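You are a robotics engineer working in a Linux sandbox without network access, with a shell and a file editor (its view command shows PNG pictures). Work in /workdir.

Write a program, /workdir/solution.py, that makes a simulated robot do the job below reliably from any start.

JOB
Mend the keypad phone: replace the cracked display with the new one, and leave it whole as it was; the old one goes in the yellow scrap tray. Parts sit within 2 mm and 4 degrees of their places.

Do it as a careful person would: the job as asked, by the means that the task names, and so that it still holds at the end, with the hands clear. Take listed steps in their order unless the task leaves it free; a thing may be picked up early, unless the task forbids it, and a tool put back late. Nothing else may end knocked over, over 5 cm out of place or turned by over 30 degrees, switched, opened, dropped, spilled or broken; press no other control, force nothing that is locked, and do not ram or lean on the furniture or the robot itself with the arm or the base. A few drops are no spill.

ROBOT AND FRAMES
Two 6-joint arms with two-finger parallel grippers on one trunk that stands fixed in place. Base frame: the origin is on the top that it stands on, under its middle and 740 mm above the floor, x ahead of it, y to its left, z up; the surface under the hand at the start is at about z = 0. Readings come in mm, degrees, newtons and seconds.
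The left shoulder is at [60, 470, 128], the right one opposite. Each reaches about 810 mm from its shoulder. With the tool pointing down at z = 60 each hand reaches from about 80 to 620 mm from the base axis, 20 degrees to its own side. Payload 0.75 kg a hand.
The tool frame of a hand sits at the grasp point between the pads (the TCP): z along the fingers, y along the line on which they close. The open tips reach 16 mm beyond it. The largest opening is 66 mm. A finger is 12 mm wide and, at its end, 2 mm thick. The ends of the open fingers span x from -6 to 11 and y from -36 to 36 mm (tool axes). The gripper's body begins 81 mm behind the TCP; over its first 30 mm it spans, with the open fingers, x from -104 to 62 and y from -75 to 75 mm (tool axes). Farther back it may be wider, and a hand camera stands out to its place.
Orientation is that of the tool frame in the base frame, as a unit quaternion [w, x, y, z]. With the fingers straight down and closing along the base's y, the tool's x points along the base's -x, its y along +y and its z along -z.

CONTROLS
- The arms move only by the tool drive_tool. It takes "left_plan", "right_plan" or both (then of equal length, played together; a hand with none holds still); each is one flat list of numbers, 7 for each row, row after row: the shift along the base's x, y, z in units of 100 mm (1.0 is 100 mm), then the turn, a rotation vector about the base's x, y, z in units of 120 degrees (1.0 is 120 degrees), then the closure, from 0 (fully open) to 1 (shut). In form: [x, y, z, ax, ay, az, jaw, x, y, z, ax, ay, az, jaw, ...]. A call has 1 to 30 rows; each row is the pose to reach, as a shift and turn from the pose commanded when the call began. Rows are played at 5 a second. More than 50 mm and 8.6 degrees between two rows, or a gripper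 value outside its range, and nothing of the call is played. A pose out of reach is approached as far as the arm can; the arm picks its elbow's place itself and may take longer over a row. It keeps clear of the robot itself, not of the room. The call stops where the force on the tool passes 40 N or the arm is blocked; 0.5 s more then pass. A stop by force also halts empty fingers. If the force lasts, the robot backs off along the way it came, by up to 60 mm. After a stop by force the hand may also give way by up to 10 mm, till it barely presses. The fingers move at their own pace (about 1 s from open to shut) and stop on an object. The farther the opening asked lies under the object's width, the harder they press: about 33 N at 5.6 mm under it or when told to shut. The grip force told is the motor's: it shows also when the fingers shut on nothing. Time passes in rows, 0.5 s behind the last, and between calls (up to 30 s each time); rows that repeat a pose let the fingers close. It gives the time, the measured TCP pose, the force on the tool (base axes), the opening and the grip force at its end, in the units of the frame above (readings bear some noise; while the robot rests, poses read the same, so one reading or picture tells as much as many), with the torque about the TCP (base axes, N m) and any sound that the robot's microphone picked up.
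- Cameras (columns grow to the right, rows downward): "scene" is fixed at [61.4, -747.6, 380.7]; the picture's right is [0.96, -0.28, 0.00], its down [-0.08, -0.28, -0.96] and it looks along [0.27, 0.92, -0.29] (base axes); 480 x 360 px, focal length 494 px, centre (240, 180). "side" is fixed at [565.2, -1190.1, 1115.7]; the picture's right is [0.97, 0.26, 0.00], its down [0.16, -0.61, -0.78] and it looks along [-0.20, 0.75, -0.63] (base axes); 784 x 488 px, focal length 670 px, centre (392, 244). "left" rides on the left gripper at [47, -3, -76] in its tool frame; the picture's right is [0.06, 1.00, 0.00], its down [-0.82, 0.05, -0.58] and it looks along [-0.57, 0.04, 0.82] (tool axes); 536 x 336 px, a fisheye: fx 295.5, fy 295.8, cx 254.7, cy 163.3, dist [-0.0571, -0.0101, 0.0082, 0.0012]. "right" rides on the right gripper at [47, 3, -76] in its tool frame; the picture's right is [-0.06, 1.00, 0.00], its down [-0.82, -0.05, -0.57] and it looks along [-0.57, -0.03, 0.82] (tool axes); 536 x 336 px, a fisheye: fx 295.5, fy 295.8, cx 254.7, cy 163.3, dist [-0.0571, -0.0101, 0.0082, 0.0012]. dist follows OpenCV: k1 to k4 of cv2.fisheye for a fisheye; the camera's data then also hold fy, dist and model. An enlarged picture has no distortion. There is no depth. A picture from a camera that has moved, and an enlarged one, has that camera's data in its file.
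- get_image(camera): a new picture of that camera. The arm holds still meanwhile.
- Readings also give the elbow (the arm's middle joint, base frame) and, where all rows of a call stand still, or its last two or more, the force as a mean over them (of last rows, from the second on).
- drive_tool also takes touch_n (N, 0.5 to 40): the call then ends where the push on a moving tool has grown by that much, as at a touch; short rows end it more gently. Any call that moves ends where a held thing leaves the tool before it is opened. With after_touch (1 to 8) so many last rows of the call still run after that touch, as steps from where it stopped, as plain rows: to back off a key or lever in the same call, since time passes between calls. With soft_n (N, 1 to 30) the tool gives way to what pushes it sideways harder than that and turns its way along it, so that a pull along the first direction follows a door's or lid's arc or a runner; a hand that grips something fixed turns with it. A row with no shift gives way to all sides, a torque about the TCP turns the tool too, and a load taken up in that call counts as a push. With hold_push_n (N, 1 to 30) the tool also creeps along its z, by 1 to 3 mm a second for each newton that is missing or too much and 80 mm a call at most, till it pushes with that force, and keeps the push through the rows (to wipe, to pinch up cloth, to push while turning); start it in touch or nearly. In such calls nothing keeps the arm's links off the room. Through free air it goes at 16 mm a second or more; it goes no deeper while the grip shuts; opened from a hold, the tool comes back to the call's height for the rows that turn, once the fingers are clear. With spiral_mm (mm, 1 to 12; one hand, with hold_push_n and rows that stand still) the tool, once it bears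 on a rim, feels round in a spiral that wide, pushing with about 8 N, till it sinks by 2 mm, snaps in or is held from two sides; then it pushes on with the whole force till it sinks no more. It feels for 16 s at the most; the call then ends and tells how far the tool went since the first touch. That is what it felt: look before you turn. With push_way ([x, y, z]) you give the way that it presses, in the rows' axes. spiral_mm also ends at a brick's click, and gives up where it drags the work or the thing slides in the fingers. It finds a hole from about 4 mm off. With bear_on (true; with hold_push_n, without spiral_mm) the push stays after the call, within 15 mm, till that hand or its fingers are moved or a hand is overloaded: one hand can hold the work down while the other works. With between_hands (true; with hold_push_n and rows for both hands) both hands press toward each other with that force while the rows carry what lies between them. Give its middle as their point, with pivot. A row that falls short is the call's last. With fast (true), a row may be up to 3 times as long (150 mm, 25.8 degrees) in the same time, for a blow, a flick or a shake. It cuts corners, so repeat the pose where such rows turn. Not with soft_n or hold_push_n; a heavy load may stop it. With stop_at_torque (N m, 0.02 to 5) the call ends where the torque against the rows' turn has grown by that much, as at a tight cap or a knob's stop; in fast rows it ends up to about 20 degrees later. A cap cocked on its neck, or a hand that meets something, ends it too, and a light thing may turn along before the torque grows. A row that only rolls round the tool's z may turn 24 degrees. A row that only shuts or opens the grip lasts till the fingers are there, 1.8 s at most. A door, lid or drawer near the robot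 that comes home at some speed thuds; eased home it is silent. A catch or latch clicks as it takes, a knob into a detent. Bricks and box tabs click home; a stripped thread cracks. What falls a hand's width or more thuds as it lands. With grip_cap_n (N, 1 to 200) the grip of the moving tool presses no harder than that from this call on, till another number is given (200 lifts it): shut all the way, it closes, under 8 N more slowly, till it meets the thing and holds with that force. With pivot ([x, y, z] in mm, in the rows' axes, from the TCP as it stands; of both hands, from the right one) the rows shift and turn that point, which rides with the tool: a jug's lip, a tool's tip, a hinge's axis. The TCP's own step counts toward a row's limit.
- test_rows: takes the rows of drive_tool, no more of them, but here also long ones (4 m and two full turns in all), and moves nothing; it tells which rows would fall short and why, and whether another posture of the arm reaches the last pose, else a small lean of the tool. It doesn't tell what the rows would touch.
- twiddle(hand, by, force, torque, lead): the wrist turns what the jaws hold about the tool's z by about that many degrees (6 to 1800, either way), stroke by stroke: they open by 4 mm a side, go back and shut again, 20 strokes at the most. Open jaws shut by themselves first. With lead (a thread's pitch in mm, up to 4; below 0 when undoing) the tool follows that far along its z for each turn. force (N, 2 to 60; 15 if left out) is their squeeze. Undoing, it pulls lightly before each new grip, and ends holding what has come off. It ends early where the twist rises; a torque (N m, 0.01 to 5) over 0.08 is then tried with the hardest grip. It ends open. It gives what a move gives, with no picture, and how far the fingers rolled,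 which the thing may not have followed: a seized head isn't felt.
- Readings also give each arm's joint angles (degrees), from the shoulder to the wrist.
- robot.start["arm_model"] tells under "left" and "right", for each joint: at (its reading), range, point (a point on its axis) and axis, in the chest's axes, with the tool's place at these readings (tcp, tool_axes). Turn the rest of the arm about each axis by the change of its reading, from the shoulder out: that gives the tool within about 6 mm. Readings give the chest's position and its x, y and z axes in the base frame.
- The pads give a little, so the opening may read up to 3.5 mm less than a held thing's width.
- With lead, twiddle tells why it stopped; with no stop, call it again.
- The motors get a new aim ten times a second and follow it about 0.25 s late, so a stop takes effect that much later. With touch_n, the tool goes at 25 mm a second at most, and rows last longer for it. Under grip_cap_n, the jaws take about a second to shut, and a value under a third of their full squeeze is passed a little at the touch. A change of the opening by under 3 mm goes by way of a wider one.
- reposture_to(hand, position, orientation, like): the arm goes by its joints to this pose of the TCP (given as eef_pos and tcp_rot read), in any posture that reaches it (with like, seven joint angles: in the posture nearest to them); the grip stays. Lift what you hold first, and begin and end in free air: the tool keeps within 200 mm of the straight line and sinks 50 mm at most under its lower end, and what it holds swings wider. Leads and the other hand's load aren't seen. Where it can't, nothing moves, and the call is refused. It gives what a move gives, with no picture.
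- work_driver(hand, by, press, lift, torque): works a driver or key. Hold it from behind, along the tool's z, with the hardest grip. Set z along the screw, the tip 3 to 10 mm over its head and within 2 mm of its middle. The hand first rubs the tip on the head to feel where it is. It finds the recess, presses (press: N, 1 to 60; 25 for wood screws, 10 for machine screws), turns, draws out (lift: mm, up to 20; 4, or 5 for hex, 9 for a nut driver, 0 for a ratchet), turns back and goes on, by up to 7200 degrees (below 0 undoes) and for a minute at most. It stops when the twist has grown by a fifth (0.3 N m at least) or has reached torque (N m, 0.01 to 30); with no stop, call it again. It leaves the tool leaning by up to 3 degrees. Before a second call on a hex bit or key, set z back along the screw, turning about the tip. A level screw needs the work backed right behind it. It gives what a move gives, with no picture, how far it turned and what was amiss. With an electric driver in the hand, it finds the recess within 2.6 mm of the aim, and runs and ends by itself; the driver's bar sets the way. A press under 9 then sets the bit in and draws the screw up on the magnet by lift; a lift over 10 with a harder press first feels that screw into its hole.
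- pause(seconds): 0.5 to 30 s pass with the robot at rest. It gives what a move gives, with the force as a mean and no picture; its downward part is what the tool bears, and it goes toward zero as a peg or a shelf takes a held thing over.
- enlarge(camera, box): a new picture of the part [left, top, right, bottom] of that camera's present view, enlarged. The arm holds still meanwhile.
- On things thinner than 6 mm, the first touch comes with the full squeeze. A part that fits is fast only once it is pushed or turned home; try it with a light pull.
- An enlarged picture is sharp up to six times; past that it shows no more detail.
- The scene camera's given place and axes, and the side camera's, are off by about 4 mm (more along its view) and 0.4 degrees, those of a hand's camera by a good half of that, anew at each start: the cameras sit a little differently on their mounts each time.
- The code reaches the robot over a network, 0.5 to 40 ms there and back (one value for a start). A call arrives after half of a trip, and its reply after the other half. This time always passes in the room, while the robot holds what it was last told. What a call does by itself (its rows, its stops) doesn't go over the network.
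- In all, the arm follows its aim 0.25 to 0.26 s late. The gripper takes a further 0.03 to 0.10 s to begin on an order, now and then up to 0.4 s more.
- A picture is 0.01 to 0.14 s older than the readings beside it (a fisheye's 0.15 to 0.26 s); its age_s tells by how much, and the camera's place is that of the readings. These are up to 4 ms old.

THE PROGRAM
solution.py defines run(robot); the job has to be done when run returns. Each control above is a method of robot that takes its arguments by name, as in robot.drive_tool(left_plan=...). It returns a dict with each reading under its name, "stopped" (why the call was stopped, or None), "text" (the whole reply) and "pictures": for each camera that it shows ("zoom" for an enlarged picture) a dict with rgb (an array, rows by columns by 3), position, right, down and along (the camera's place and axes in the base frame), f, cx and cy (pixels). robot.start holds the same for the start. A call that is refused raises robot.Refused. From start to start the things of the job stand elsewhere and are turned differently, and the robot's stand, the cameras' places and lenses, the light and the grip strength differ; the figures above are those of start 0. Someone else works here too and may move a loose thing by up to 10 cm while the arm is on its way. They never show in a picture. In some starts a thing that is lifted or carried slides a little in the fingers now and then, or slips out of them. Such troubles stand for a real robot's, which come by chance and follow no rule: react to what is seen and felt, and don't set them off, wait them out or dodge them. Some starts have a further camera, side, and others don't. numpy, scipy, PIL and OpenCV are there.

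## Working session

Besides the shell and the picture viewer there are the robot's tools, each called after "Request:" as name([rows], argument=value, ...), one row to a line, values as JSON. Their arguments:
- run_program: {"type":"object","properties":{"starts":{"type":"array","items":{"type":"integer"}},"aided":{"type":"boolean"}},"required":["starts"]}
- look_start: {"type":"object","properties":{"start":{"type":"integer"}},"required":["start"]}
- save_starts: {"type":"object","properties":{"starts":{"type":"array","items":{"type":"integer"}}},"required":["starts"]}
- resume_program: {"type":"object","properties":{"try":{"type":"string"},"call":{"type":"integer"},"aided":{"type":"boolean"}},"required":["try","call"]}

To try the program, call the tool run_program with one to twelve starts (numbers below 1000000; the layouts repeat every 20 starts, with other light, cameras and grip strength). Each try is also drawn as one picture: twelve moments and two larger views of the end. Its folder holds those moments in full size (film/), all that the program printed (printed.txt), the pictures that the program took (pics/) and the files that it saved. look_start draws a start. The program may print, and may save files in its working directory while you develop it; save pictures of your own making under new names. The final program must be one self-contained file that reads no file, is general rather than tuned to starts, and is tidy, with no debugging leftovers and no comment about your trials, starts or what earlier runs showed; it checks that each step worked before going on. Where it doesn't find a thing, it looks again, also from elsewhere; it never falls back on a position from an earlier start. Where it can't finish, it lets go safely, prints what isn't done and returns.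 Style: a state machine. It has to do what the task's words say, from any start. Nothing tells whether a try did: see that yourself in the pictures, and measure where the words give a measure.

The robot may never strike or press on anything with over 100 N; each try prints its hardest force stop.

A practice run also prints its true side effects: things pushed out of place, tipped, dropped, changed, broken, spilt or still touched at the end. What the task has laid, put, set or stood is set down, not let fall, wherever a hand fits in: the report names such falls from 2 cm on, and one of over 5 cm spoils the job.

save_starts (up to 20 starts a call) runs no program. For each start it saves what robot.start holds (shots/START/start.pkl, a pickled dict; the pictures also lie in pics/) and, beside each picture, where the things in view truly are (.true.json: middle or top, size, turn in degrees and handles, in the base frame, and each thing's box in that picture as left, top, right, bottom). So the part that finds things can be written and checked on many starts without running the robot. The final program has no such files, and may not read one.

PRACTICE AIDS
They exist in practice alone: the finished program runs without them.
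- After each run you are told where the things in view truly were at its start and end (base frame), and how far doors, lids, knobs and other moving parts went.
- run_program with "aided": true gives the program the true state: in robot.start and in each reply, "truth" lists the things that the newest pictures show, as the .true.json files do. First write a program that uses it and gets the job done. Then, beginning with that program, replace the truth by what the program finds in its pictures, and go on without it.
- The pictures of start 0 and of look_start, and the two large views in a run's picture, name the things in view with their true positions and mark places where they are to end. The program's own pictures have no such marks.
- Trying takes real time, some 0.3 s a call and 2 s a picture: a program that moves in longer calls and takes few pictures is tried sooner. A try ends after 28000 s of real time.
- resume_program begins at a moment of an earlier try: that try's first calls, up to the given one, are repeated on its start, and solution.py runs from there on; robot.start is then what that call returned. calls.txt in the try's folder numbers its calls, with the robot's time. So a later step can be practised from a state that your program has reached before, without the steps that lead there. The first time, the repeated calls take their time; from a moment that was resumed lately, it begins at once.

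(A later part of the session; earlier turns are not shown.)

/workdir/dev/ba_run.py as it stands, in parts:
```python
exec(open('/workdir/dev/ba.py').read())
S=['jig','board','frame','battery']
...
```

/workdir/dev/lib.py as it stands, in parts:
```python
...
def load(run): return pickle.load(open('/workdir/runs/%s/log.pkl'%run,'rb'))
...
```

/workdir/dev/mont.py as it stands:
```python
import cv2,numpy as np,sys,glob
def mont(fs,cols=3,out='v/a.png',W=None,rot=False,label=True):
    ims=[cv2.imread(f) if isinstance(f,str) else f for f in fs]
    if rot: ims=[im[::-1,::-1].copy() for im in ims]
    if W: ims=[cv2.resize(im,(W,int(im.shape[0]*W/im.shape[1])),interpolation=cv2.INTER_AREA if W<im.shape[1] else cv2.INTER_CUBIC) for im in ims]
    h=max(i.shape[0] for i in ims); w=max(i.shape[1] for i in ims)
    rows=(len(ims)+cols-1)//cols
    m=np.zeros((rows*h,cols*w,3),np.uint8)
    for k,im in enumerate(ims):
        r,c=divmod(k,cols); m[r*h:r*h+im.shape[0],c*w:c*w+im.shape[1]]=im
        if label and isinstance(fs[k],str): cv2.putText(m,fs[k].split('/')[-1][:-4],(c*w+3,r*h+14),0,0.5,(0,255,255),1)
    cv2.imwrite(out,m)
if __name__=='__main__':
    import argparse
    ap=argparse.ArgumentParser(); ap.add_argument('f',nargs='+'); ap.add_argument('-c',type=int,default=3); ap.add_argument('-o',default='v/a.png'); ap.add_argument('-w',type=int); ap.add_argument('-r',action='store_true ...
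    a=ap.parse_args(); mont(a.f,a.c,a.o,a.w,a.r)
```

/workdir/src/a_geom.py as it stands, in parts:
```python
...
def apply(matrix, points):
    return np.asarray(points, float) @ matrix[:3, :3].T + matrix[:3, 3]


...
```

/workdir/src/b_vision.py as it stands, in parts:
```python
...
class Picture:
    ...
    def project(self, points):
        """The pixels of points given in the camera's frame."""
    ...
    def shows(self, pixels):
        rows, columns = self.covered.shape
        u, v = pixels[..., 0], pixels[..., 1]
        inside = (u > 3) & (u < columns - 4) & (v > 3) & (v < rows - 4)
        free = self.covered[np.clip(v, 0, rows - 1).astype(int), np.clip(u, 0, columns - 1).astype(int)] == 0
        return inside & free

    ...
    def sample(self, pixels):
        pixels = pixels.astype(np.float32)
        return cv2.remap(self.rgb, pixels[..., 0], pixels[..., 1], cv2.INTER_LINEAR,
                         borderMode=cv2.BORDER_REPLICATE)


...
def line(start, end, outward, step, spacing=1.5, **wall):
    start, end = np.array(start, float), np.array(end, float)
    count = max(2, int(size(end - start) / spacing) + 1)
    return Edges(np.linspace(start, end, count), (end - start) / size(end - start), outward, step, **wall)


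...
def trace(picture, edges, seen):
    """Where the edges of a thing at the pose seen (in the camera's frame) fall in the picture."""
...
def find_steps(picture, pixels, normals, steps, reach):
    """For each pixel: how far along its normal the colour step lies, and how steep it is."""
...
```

View /workdir/start0/pics/000_side.png

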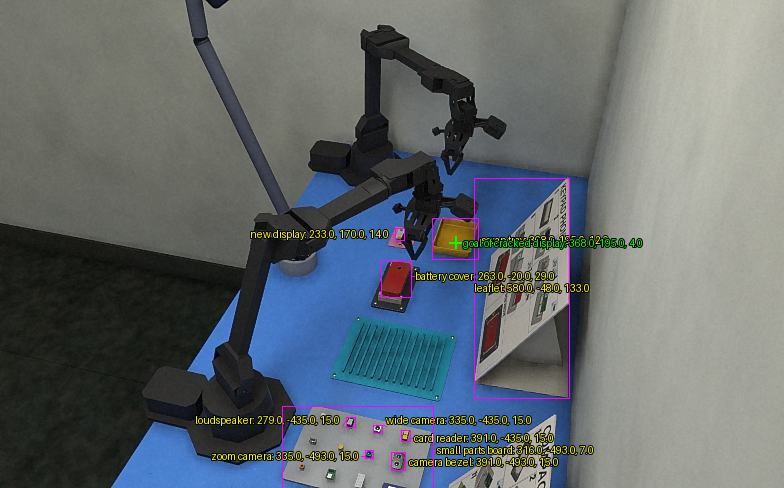

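```bash
cd /workdir && cat dev/exp2.py && cat runs/018_start0/printed.txt | cut -c1-220 | head -80; ls runs/018_start0 runs/018_start0/pics; python -c "
import json
d=json.load(open('shots/0/pics/000_side.true.json'))
for t in (d if isinstance(d,list) else d['things']): print(t)
" | cut -c1-250
```

```text
def T(robot): truth(robot.enlarge(camera='left',box=[100,0,410,310]),('batter','board','shell'))
def down(L,J,x,y,z0,z1,step=2):
    a=L.aim.copy(); q0=L.joints_for(moved(J@hand(x,y,z0),-L.error),L.q)[0]
    for z in np.arange(z0-step,z1-.1,-step):
        q=L.joints_for(moved(J@hand(x,y,z),-L.error),L.q)[0]
        L.play([a+q-q0]*3); st(L,J,' press %g'%z)
def exact(L,J,x,y,z,tol=.7):
    for k in range(8):
        L.go(J@hand(x,y,z+14)); L.go(J@hand(x,y,z)); d=apply(inverse(J)@L.tool,TIP)-(x,y,z); print('exact',d)
        if np.abs(d).max()<tol: break
def run(robot):
    L=Arm(robot,'left'); R=Arm(robot,'right')
    C=[t['centre'] for t in robot.start['truth'] if t['name']=='battery cover'][0]; J=flat(C[0],C[1],0)
    R.go(moved(R.read,np.r_[np.array([250,-330,250])-R.read[:3,3],0,0,0]))
    L.go(J@hand(0,100,150)); m0=L.mount; print('mount',L.find_mount(),gap(m0,L.mount))
    L.go(J@hand(0,60,90)); locate(L,J,True)
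    L.go(J@hand(0,0,50)); locate(L,J); exact(L,J,0,0,27,1.2)
    L.set_jaw(0,grip_cap_n=30); st(L,J,'grip')
    L.go(J@hand(0,0,55),pace=4,free=False); st(L,J,'up')
    L.go(J@hand(110,20,55)); L.go(J@hand(110,20,12)); L.go(J@hand(110,20,3),pace=2,free=False); st(L,J)
    L.set_jaw(66); L.go(J@hand(110,20,80),pace=10); L.go(J@hand(0,60,90)); locate(L,J); L.set_jaw(48)
    L.go(J@hand(0,-20,55)); locate(L,J); exact(L,J,0,-20,30.8); st(L,J)
    L.set_jaw(0,grip_cap_n=25); st(L,J,'grip battery'); 
    L.go(J@hand(0,-20,44),pace=3,free=False); st(L,J,'up'); T(robot)
    L.go(J@hand(-80,-20,44)); L.go(J@hand(-80,-20,-1),pace=3,free=False); L.set_jaw(50); L.go(J@hand(-80,-20,55)); 
    L.go(J@hand(0,60,70)); locate(L,J)
    L.go(J@hand(0,5,55)); locate(L,J); exact(L,J,0,3,28.9); st(L,J)
    L.set_jaw(0,grip_cap_n=25); st(L,J,'grip frame'); z=apply(inverse(J)@L.tool,TIP)
    L.go(J@hand(z[0],z[1],40),pace=3,free=False); st(L,J,'up'); T(robot)
    exact(L,J,z[0],z[1],z[2]+2.5,.6); st(L,J,'hover')
    down(L,J,z[0],z[1],z[2]+2.5,z[2]-20,2); T(robot)
    L.go(J@hand(z[0],z[1],40),pace=3,free=False); st(L,J,'up'); T(robot)
    dump()
mount True [-4.25 -0.83  1.79 -0.05 -0.44 -0.37]
jig  146 0.88 spread [0.06 0.1  0.13 0.16 0.61 0.04] err [ 1.04  0.83 -1.86  0.31  1.46  1.23] tip [-4.19 61.41 88.66]
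jig  85 1.00 spread [0.13 0.8  0.14 0.17 0.97 0.05] err [ 1.35  1.99 -1.53  0.45  1.35  1.26] tip [-4.53 -1.93 48.38]
exact [ 0.27 -0.07  0.96]
grip t 16.2 tip [ 1.12  0.03 28.26] F [ 0.8 -0.3  0.6] w 46.8 []
   >> 18.5 ['heard: pop']
up t 18.5 tip [ 1.15  0.59 52.6 ] F [ 0.4  0.  -1.9] w 46.8 ['heard: pop']
 t 24.2 tip [110.59  19.53   5.16] F [ 2.3 -2.9  8.3] w 46.8 []
jig  140 0.85 spread [0.06 0.11 0.14 0.14 0.52 0.04] err [ 0.58  0.72 -1.63  0.33  1.22  1.27] tip [-1.08 58.99 91.14]
jig  55 1.00 spread [0.12 0.65 0.13 0.23 0.87 0.07] err [ 0.99  1.82 -1.63  0.5   1.12  1.17] tip [ -0.87 -17.78  50.91]
exact [0.54 0.02 0.97]
exact [ 0.32  0.29 -1.52]
exact [-0.07  1.05 -1.53]
exact [ 0.07 -0.05  1.67]
exact [ 0.14  1.12 -0.23]
exact [0.14 0.22 1.27]
exact [ 0.3  -0.38  1.27]
exact [ 0.25 -0.62  0.75]
 t 56.8 tip [  0.25 -20.62  31.55] F [-0.2 -0.6  1. ] w 47.9 []
grip battery t 57.9 tip [  0.81 -19.25  30.67] F [ 0.8  1.  -0.5] w 33.0 []
   >> 59.5 ['stopped in row 6 (left hand): the held thing left the tool; the commanded pose is now the measured one']
up t 59.5 tip [  0.86 -19.55  40.97] F [-0.4 -0.7  0.8] w 7.6 ['stopped in row 6 (left hand): the held thing left the tool; the commanded pose is now the measured one']
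     T: circuit board [263, -20, 29] y-90 t0; block battery [263, -40, 31] y-90 t0; front shell [263, -20, 24] y-90 t0; battery frame [263, -38, 30] y-90 t0; battery cover [373, -1, 7] y-90 t0
jig  133 0.86 spread [0.06 0.09 0.12 0.13 0.53 0.04] err [ 0.64  0.55 -1.79  0.36  1.2   1.32] tip [-0.94 58.13 73.93]
jig  78 1.00 spread [0.11 0.71 0.11 0.15 0.83 0.04] err [ 1.06  1.74 -1.48  0.44  1.12  1.24] tip [-0.22  8.29 51.23]
exact [-0.61 -0.03 -0.77]
exact [ 0.16 -0.87  1.32]
exact [-0.62 -0.29  0.01]
 t 81.5 tip [-0.62  2.71 28.91] F [ 0.4 -0.8  1.2] w 49.9 []
   >> 82.6 ['heard: pop']
grip frame t 82.6 tip [-0.12  3.15 28.52] F [-0.2  0.5  0.2] w 39.1 ['heard: pop']
up t 84.3 tip [ 0.28  3.35 38.72] F [-0.9 -1.2 -2.7] w 39.1 []
     T: circuit board [263, -20, 29] y-90 t0; block battery [262, -39, 41] y-89 t0; front shell [263, -20, 24] y-90 t0; battery frame [262, -37, 40] y-89 t0; battery cover [373, -1, 7] y-90 t0
exact [0.52 0.08 0.09]
hover t 87.2 tip [ 0.4   3.23 31.12] F [ 0.7 -0.7  0.7] w 39.1 []
 press 29.0215 t 88.3 tip [ 0.2   2.73 29.72] F [-0.4 -0.4  2.3] w 39.1 []
   >> 89.4 ['heard: snap']
 press 27.0215 t 89.4 tip [ 0.62  2.71 28.61] F [ 1.  -3.4  8. ] w 39.1 ['heard: snap']
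 press 25.0215 t 90.5 tip [ 0.52  2.81 28.51] F [ 1.1 -1.4 10.4] w 39.1 []
 press 23.0215 t 91.6 tip [ 0.52  2.81 28.51] F [ 1.1 -0.8 10.5] w 39.1 []
 press 21.0215 t 92.7 tip [ 0.57  2.76 28.4 ] F [ 0.9  0.  12.9] w 39.1 []
 press 19.0215 t 93.8 tip [ 0.57  2.76 28.3 ] F [-0.6  2.7 12.5] w 39.1 []
 press 17.0215 t 94.9 tip [ 0.57  2.66 28.1 ] F [-1.9  3.3 14.3] w 39.1 []
 press 15.0215 t 96.0 tip [ 0.77  2.67 27.88] F [-1.1  4.  15.8] w 39.1 []
 press 13.0215 t 97.2 tip [ 0.77  2.57 27.88] F [-2.4  7.1 18.1] w 39.1 []
 press 11.0215 t 98.2 tip [ 0.81  2.67 27.78] F [-2.1  6.  19.5] w 39.1 []
 press 9.02154 t 99.4 tip [ 0.82  2.63 27.76] F [-3.   7.5 21.3] w 39.1 []
     T: circuit board [263, -20, 29] y-90 t0; block battery [263, -40, 31] y-89 t0; front shell [263, -20, 24] y-90 t0; battery frame [263, -38, 30] y-89 t0; battery cover [373, -1, 7] y-90 t0
   >> 101.1 ['heard: pop']
up t 101.1 tip [ 0.25  4.96 40.15] F [ 0.2  0.4 -1.8] w 39.1 ['heard: pop']
     T: circuit board [263, -20, 29] y-90 t0; block battery [262, -38, 43] y-89 t1; front shell [263, -20, 24] y-90 t0; battery frame [262, -36, 41] y-89 t1; battery cover [373, -1, 7] y-90 t0
runs/018_start0:
calls.txt
film
film.png
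log.pkl
moves.pkl
pics
printed.txt
solution.py

runs/018_start0/pics:
000_left.json
000_left.png
000_right.json
000_right.png
000_scene.json
000_scene.png
000_side.json
000_side.png
004_zoom.json
004_zoom.png
006_zoom.json
006_zoom.png
008_zoom.json
008_zoom.png
023_zoom.json
023_zoom.png
026_zoom.json
026_zoom.png
050_zoom.json
050_zoom.png
058_zoom.json
058_zoom.png
060_zoom.json
060_zoom.png
071_zoom.json
071_zoom.png
088_zoom.json
088_zoom.png
090_zoom.json
090_zoom.png
{'name': 'new display', 'centre': [233.0, 170.0, 14.0], 'size': [44.0, 35.0, 4.0], 'yaw': -90.0, 'tilt': 0, 'foot_top_z': [12.0, 16.0], 'box': [395, 228, 404, 240]}
{'name': 'front shell', 'centre': [263.0, -20.0, 24.0], 'size': [112.0, 48.0, 9.0], 'yaw': -90.0, 'tilt': 0, 'foot_top_z': [20.0, 29.0]}
{'name': 'battery cover', 'centre': [263.0, -20.0, 29.0], 'size': [112.0, 48.0, 14.0], 'yaw': -90.0, 'tilt': 0, 'foot_top_z': [22.0, 36.0], 'box': [381, 261, 411, 297]}
{'name': 'yellow scrap tray', 'top': [368.0, 195.0, 4.0], 'size': [120.0, 90.0], 'yaw': 90.0}
{'name': 'scrap tray', 'centre': [368.0, 195.0, 12.0], 'size': [130.0, 100.0, 24.0], 'yaw': -90.0, 'tilt': 0, 'foot_top_z': [0.0, 24.0], 'box': [432, 218, 478, 259]}
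{'name': 'leaflet', 'centre': [580.0, -48.0, 133.0], 'size': [420.0, 193.0, 265.0], 'yaw': -86.0, 'tilt': 0, 'foot_top_z': [0.0, 265.0], 'box': [474, 178, 569, 398]}
{'name': 'wide camera', 'centre': [335.0, -435.0, 15.0], 'size': [13.0, 13.0, 4.0], 'yaw': -90.0, 'tilt': 0, 'foot_top_z': [13.0, 17.0], 'box': [373, 425, 382, 433]}
{'name': 'loudspeaker', 'centre': [279.0, -435.0, 15.0], 'size': [18.0, 13.0, 5.0], 'yaw': -90.0, 'tilt': 0, 'foot_top_z': [13.0, 18.0], 'box': [346, 417, 355, 427]}
{'name': 'card reader', 'centre': [391.0, -435.0, 15.0], 'size': [22.0, 11.0, 3.0], 'yaw': -90.0, 'tilt': 0, 'foot_top_z': [13.0, 16.0], 'box': [401, 430, 410, 441]}
{'name': 'headphone socket', 'centre': [223.0, -435.0, 16.0], 'size': [10.0, 8.0, 5.0], 'yaw': -90.0, 'tilt': 0, 'foot_top_z': [13.0, 18.0]}
{'name': 'zoom camera', 'centre': [335.0, -493.0, 15.0], 'size': [11.0, 11.0, 4.0], 'yaw': -90.0, 'tilt': 0, 'foot_top_z': [13.0, 17.0], 'box': [365, 450, 373, 458]}
{'name': 'camera bezel', 'centre': [391.0, -493.0, 15.0], 'size': [35.0, 20.0, 4.0], 'yaw': -90.0, 'tilt': 0, 'foot_top_z': [13.0, 17.0], 'box': [391, 452, 405, 470]}
{'name': 'vibration motor', 'centre': [279.0, -493.0, 15.0], 'size': [9.0, 9.0, 4.0], 'yaw': -90.0, 'tilt': 0, 'foot_top_z': [13.0, 17.0]}
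{'name': 'small parts board', 'centre': [316.0, -493.0, 7.0], 'size': [170.0, 250.0, 13.0], 'yaw': -90.0, 'tilt': 0, 'foot_top_z': [0.0, 13.0], 'box': [282, 406, 433, 488]}
```

```bash
cd /workdir && cat > dev/lib.py <<'EOF'
import sys,os,pickle
for _f in ('a_geom','b_vision','bb_shapes','c_arm'): exec(open('/workdir/src/%s.py'%_f).read())
np.set_printoptions(precision=2, suppress=True, linewidth=200)
sys.path.insert(0,'/workdir/dev')
from mont import mont
def load(run): return pickle.load(open('/workdir/runs/%s/log.pkl'%run,'rb'))
def bgr(e): return np.ascontiguousarray(e['pic']['rgb'][:,:,::-1])
def overlay(picture,items,name=None,s=1):
    im=np.ascontiguousarray(np.clip(picture.rgb[:,:,::-1],0,255).astype(np.uint8))
    im=cv2.resize(im,None,fx=s,fy=s,interpolation=cv2.INTER_CUBIC)
    for edges,seen in items:
        if not len(edges.points): continue
        pts,pix,nor=trace(picture,edges,seen); vis=picture.shows(pix); d,g=find_steps(picture,pix,nor,edges.step,2)
        for (x,y),v,dd,gg in zip(pix,vis,d,g):
            if v: cv2.circle(im,(int(((x+.5)*s-.5)*16),int(((y+.5)*s-.5)*16)),20,(0,255,0) if abs(dd)<.8 and gg>1.5 else (255,0,255),-1,cv2.LINE_AA,4)
    if name: cv2.imwrite(name,im)
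    return im
def plot(series,w=520,h=400,title=''):
    im=np.full((h,w,3),255,np.uint8)
    X=np.concatenate([np.asarray(s[0],float) for s in series]); Y=np.concatenate([np.asarray(s[1],float) for s in series])
    x0,x1,y0,y1=X.min(),X.max(),Y.min(),Y.max(); 
    if x1==x0:x1+=1
    if y1==y0:y1+=1
    f=lambda x,y:(int(45+(x-x0)/(x1-x0)*(w-55)),int(h-22-(y-y0)/(y1-y0)*(h-42)))
    def ticks(a,b):
        s=10**np.floor(np.log10((b-a)/2)); s*=[1,2,5][min(2,int((b-a)/s/8))] if (b-a)/s>8 else 1 if (b-a)/s>4 else .5
        return np.arange(np.ceil(a/s),np.floor(b/s)+1)*s
    for t in ticks(x0,x1): cv2.line(im,f(t,y0),f(t,y1),(225,)*3); cv2.putText(im,'%g'%round(t,4),(f(t,y0)[0]-10,h-6),0,.38,(0,0,0))
    for t in ticks(y0,y1): cv2.line(im,f(x0,t),f(x1,t),(225,)*3); cv2.putText(im,'%g'%round(t,4),(2,f(x0,t)[1]+4),0,.38,(0,0,0))
    cols=[(200,0,0),(0,0,220),(0,150,0),(160,0,160),(0,140,200),(120,120,0),(0,0,0)]
    for k,s in enumerate(series):
        p=[f(x,y) for x,y in zip(s[0],s[1])]
        if len(s)<3:
            for a,b in zip(p,p[1:]): cv2.line(im,a,b,cols[k%7],1,cv2.LINE_AA)
        for a in p: cv2.circle(im,a,2,cols[k%7],-1)
    cv2.putText(im,title,(50,14),0,.5,(0,0,0)); return im
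def rectify(pic,seen,z,xs,ys,s=8,step=5,gain=1.,g=1.):
    X,Y=np.meshgrid(np.arange(xs[0],xs[1],1/s),np.arange(ys[1],ys[0],-1/s))
    pix=pic.project(apply(seen,np.stack([X,Y,0*X+z],-1)))
    im=np.clip(pic.sample(pix)[:,:,::-1]*gain/255,0,1)**g
    im=np.ascontiguousarray((im*255).astype(np.uint8)); o=im.copy()
    for x in range(int(np.ceil(xs[0]/step))*step,xs[1],step):
        u=int((x-xs[0])*s); cv2.line(o,(u,0),(u,im.shape[0]),(0,255,255),1); 
    for y in range(int(np.ceil(ys[0]/step))*step,ys[1],step):
        v=int((ys[1]-y)*s); cv2.line(o,(0,v),(im.shape[1],v),(0,255,255),1)
    im=cv2.addWeighted(im,.78,o,.22,0)
    for x in range(int(np.ceil(xs[0]/step/2))*step*2,xs[1],step*2): cv2.putText(im,str(x),(int((x-xs[0])*s)-8,12),0,.4,(0,255,255))
    for y in range(int(np.ceil(ys[0]/step/2))*step*2,ys[1],step*2): cv2.putText(im,str(y),(2,int((ys[1]-y)*s)+4),0,.4,(0,255,255))
    return im
EOF
python - <<'EOF'
exec(open('dev/lib.py').read())
ims=[]
for r in ('013_start0','014_start0','017_start0','018_start0'):
    L=load(r); print(r,[(i,e['tag'],e['pic']['rgb'].shape[:2],round(e['w'])) for i,e in enumerate(L)])
L=load('013_start0'); M=load('014_start0')
mont([bgr(L[0]),bgr(L[1]),bgr(L[2]),bgr(M[2]),bgr(M[3]),bgr(M[4])],3,W=560)
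EOF
```

```text
013_start0 [(0, '', (536, 536), 66), (1, '', (536, 536), 66), (2, 'open1', (536, 536), 66), (3, 'open1_z', (536, 536), 66), (4, 'open1_z', (536, 536), 66), (5, 'open1_z', (536, 536), 66), (6, 'open2', (536, 536), 66), (7, 'open2_z', (536, 536), 66), (8, 'open2_z', (536, 536), 66), (9, 'open2_z', (536, 536), 66), (10, 'open3', (536, 536), 66), (11, 'open3_z', (536, 536), 66), (12, 'open3_z', (536, 536), 66), (13, 'open3_z', (536, 536), 66), (14, 'open5', (536, 536), 66), (15, 'open5_z', (536, 536), 66), (16, 'open5_z', (536, 536), 66), (17, 'open5_z', (536, 536), 66), (18, 'open6', (536, 536), 66), (19, 'open6_z', (536, 536), 66), (20, 'open6_z', (536, 536), 66), (21, 'open6_z', (536, 536), 66), (22, 'open8', (536, 536), 66), (23, 'open8_z', (536, 536), 66), (24, 'open8_z', (536, 536), 66), (25, 'open8_z', (536, 536), 66)]
014_start0 [(0, '', (536, 536), 66), (1, '', (536, 536), 66), (2, '', (536, 536), 66), (3, '', (536, 536), 52), (4, 'bare0', (536, 536), 66), (5, 'bare0_z', (536, 536), 66), (6, 'bare0_z', (536, 536), 66), (7, 'bare0_z', (536, 536), 66), (8, 'bare1', (536, 536), 66), (9, 'bare1_z', (536, 536), 66), (10, 'bare1_z', (536, 536), 66), (11, 'bare1_z', (536, 536), 66), (12, 'bare2', (536, 536), 66), (13, 'bare2_z', (536, 536), 66), (14, 'bare2_z', (536, 536), 66), (15, 'bare2_z', (536, 536), 66), (16, 'bare3', (536, 536), 66), (17, 'bare3_z', (536, 536), 66), (18, 'bare3_z', (536, 536), 66), (19, 'bare3_z', (536, 536), 66), (20, 'bare4', (536, 536), 66), (21, 'bare4_z', (536, 536), 66), (22, 'bare4_z', (536, 536), 66), (23, 'bare4_z', (536, 536), 66)]
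017_start0 [(0, '', (536, 536), 66), (1, '', (536, 536), 66), (2, '', (536, 536), 66), (3, '', (536, 536), 46), (4, '', (536, 536), 50), (5, '_z', (536, 536), 50), (6, '_z', (536, 536), 50), (7, '', (536, 536), 50)]
018_start0 [(0, '', (536, 536), 66), (1, '', (536, 536), 66), (2, '', (536, 536), 66), (3, '', (536, 536), 48), (4, '', (536, 536), 50), (5, '', (536, 536), 50)]
```

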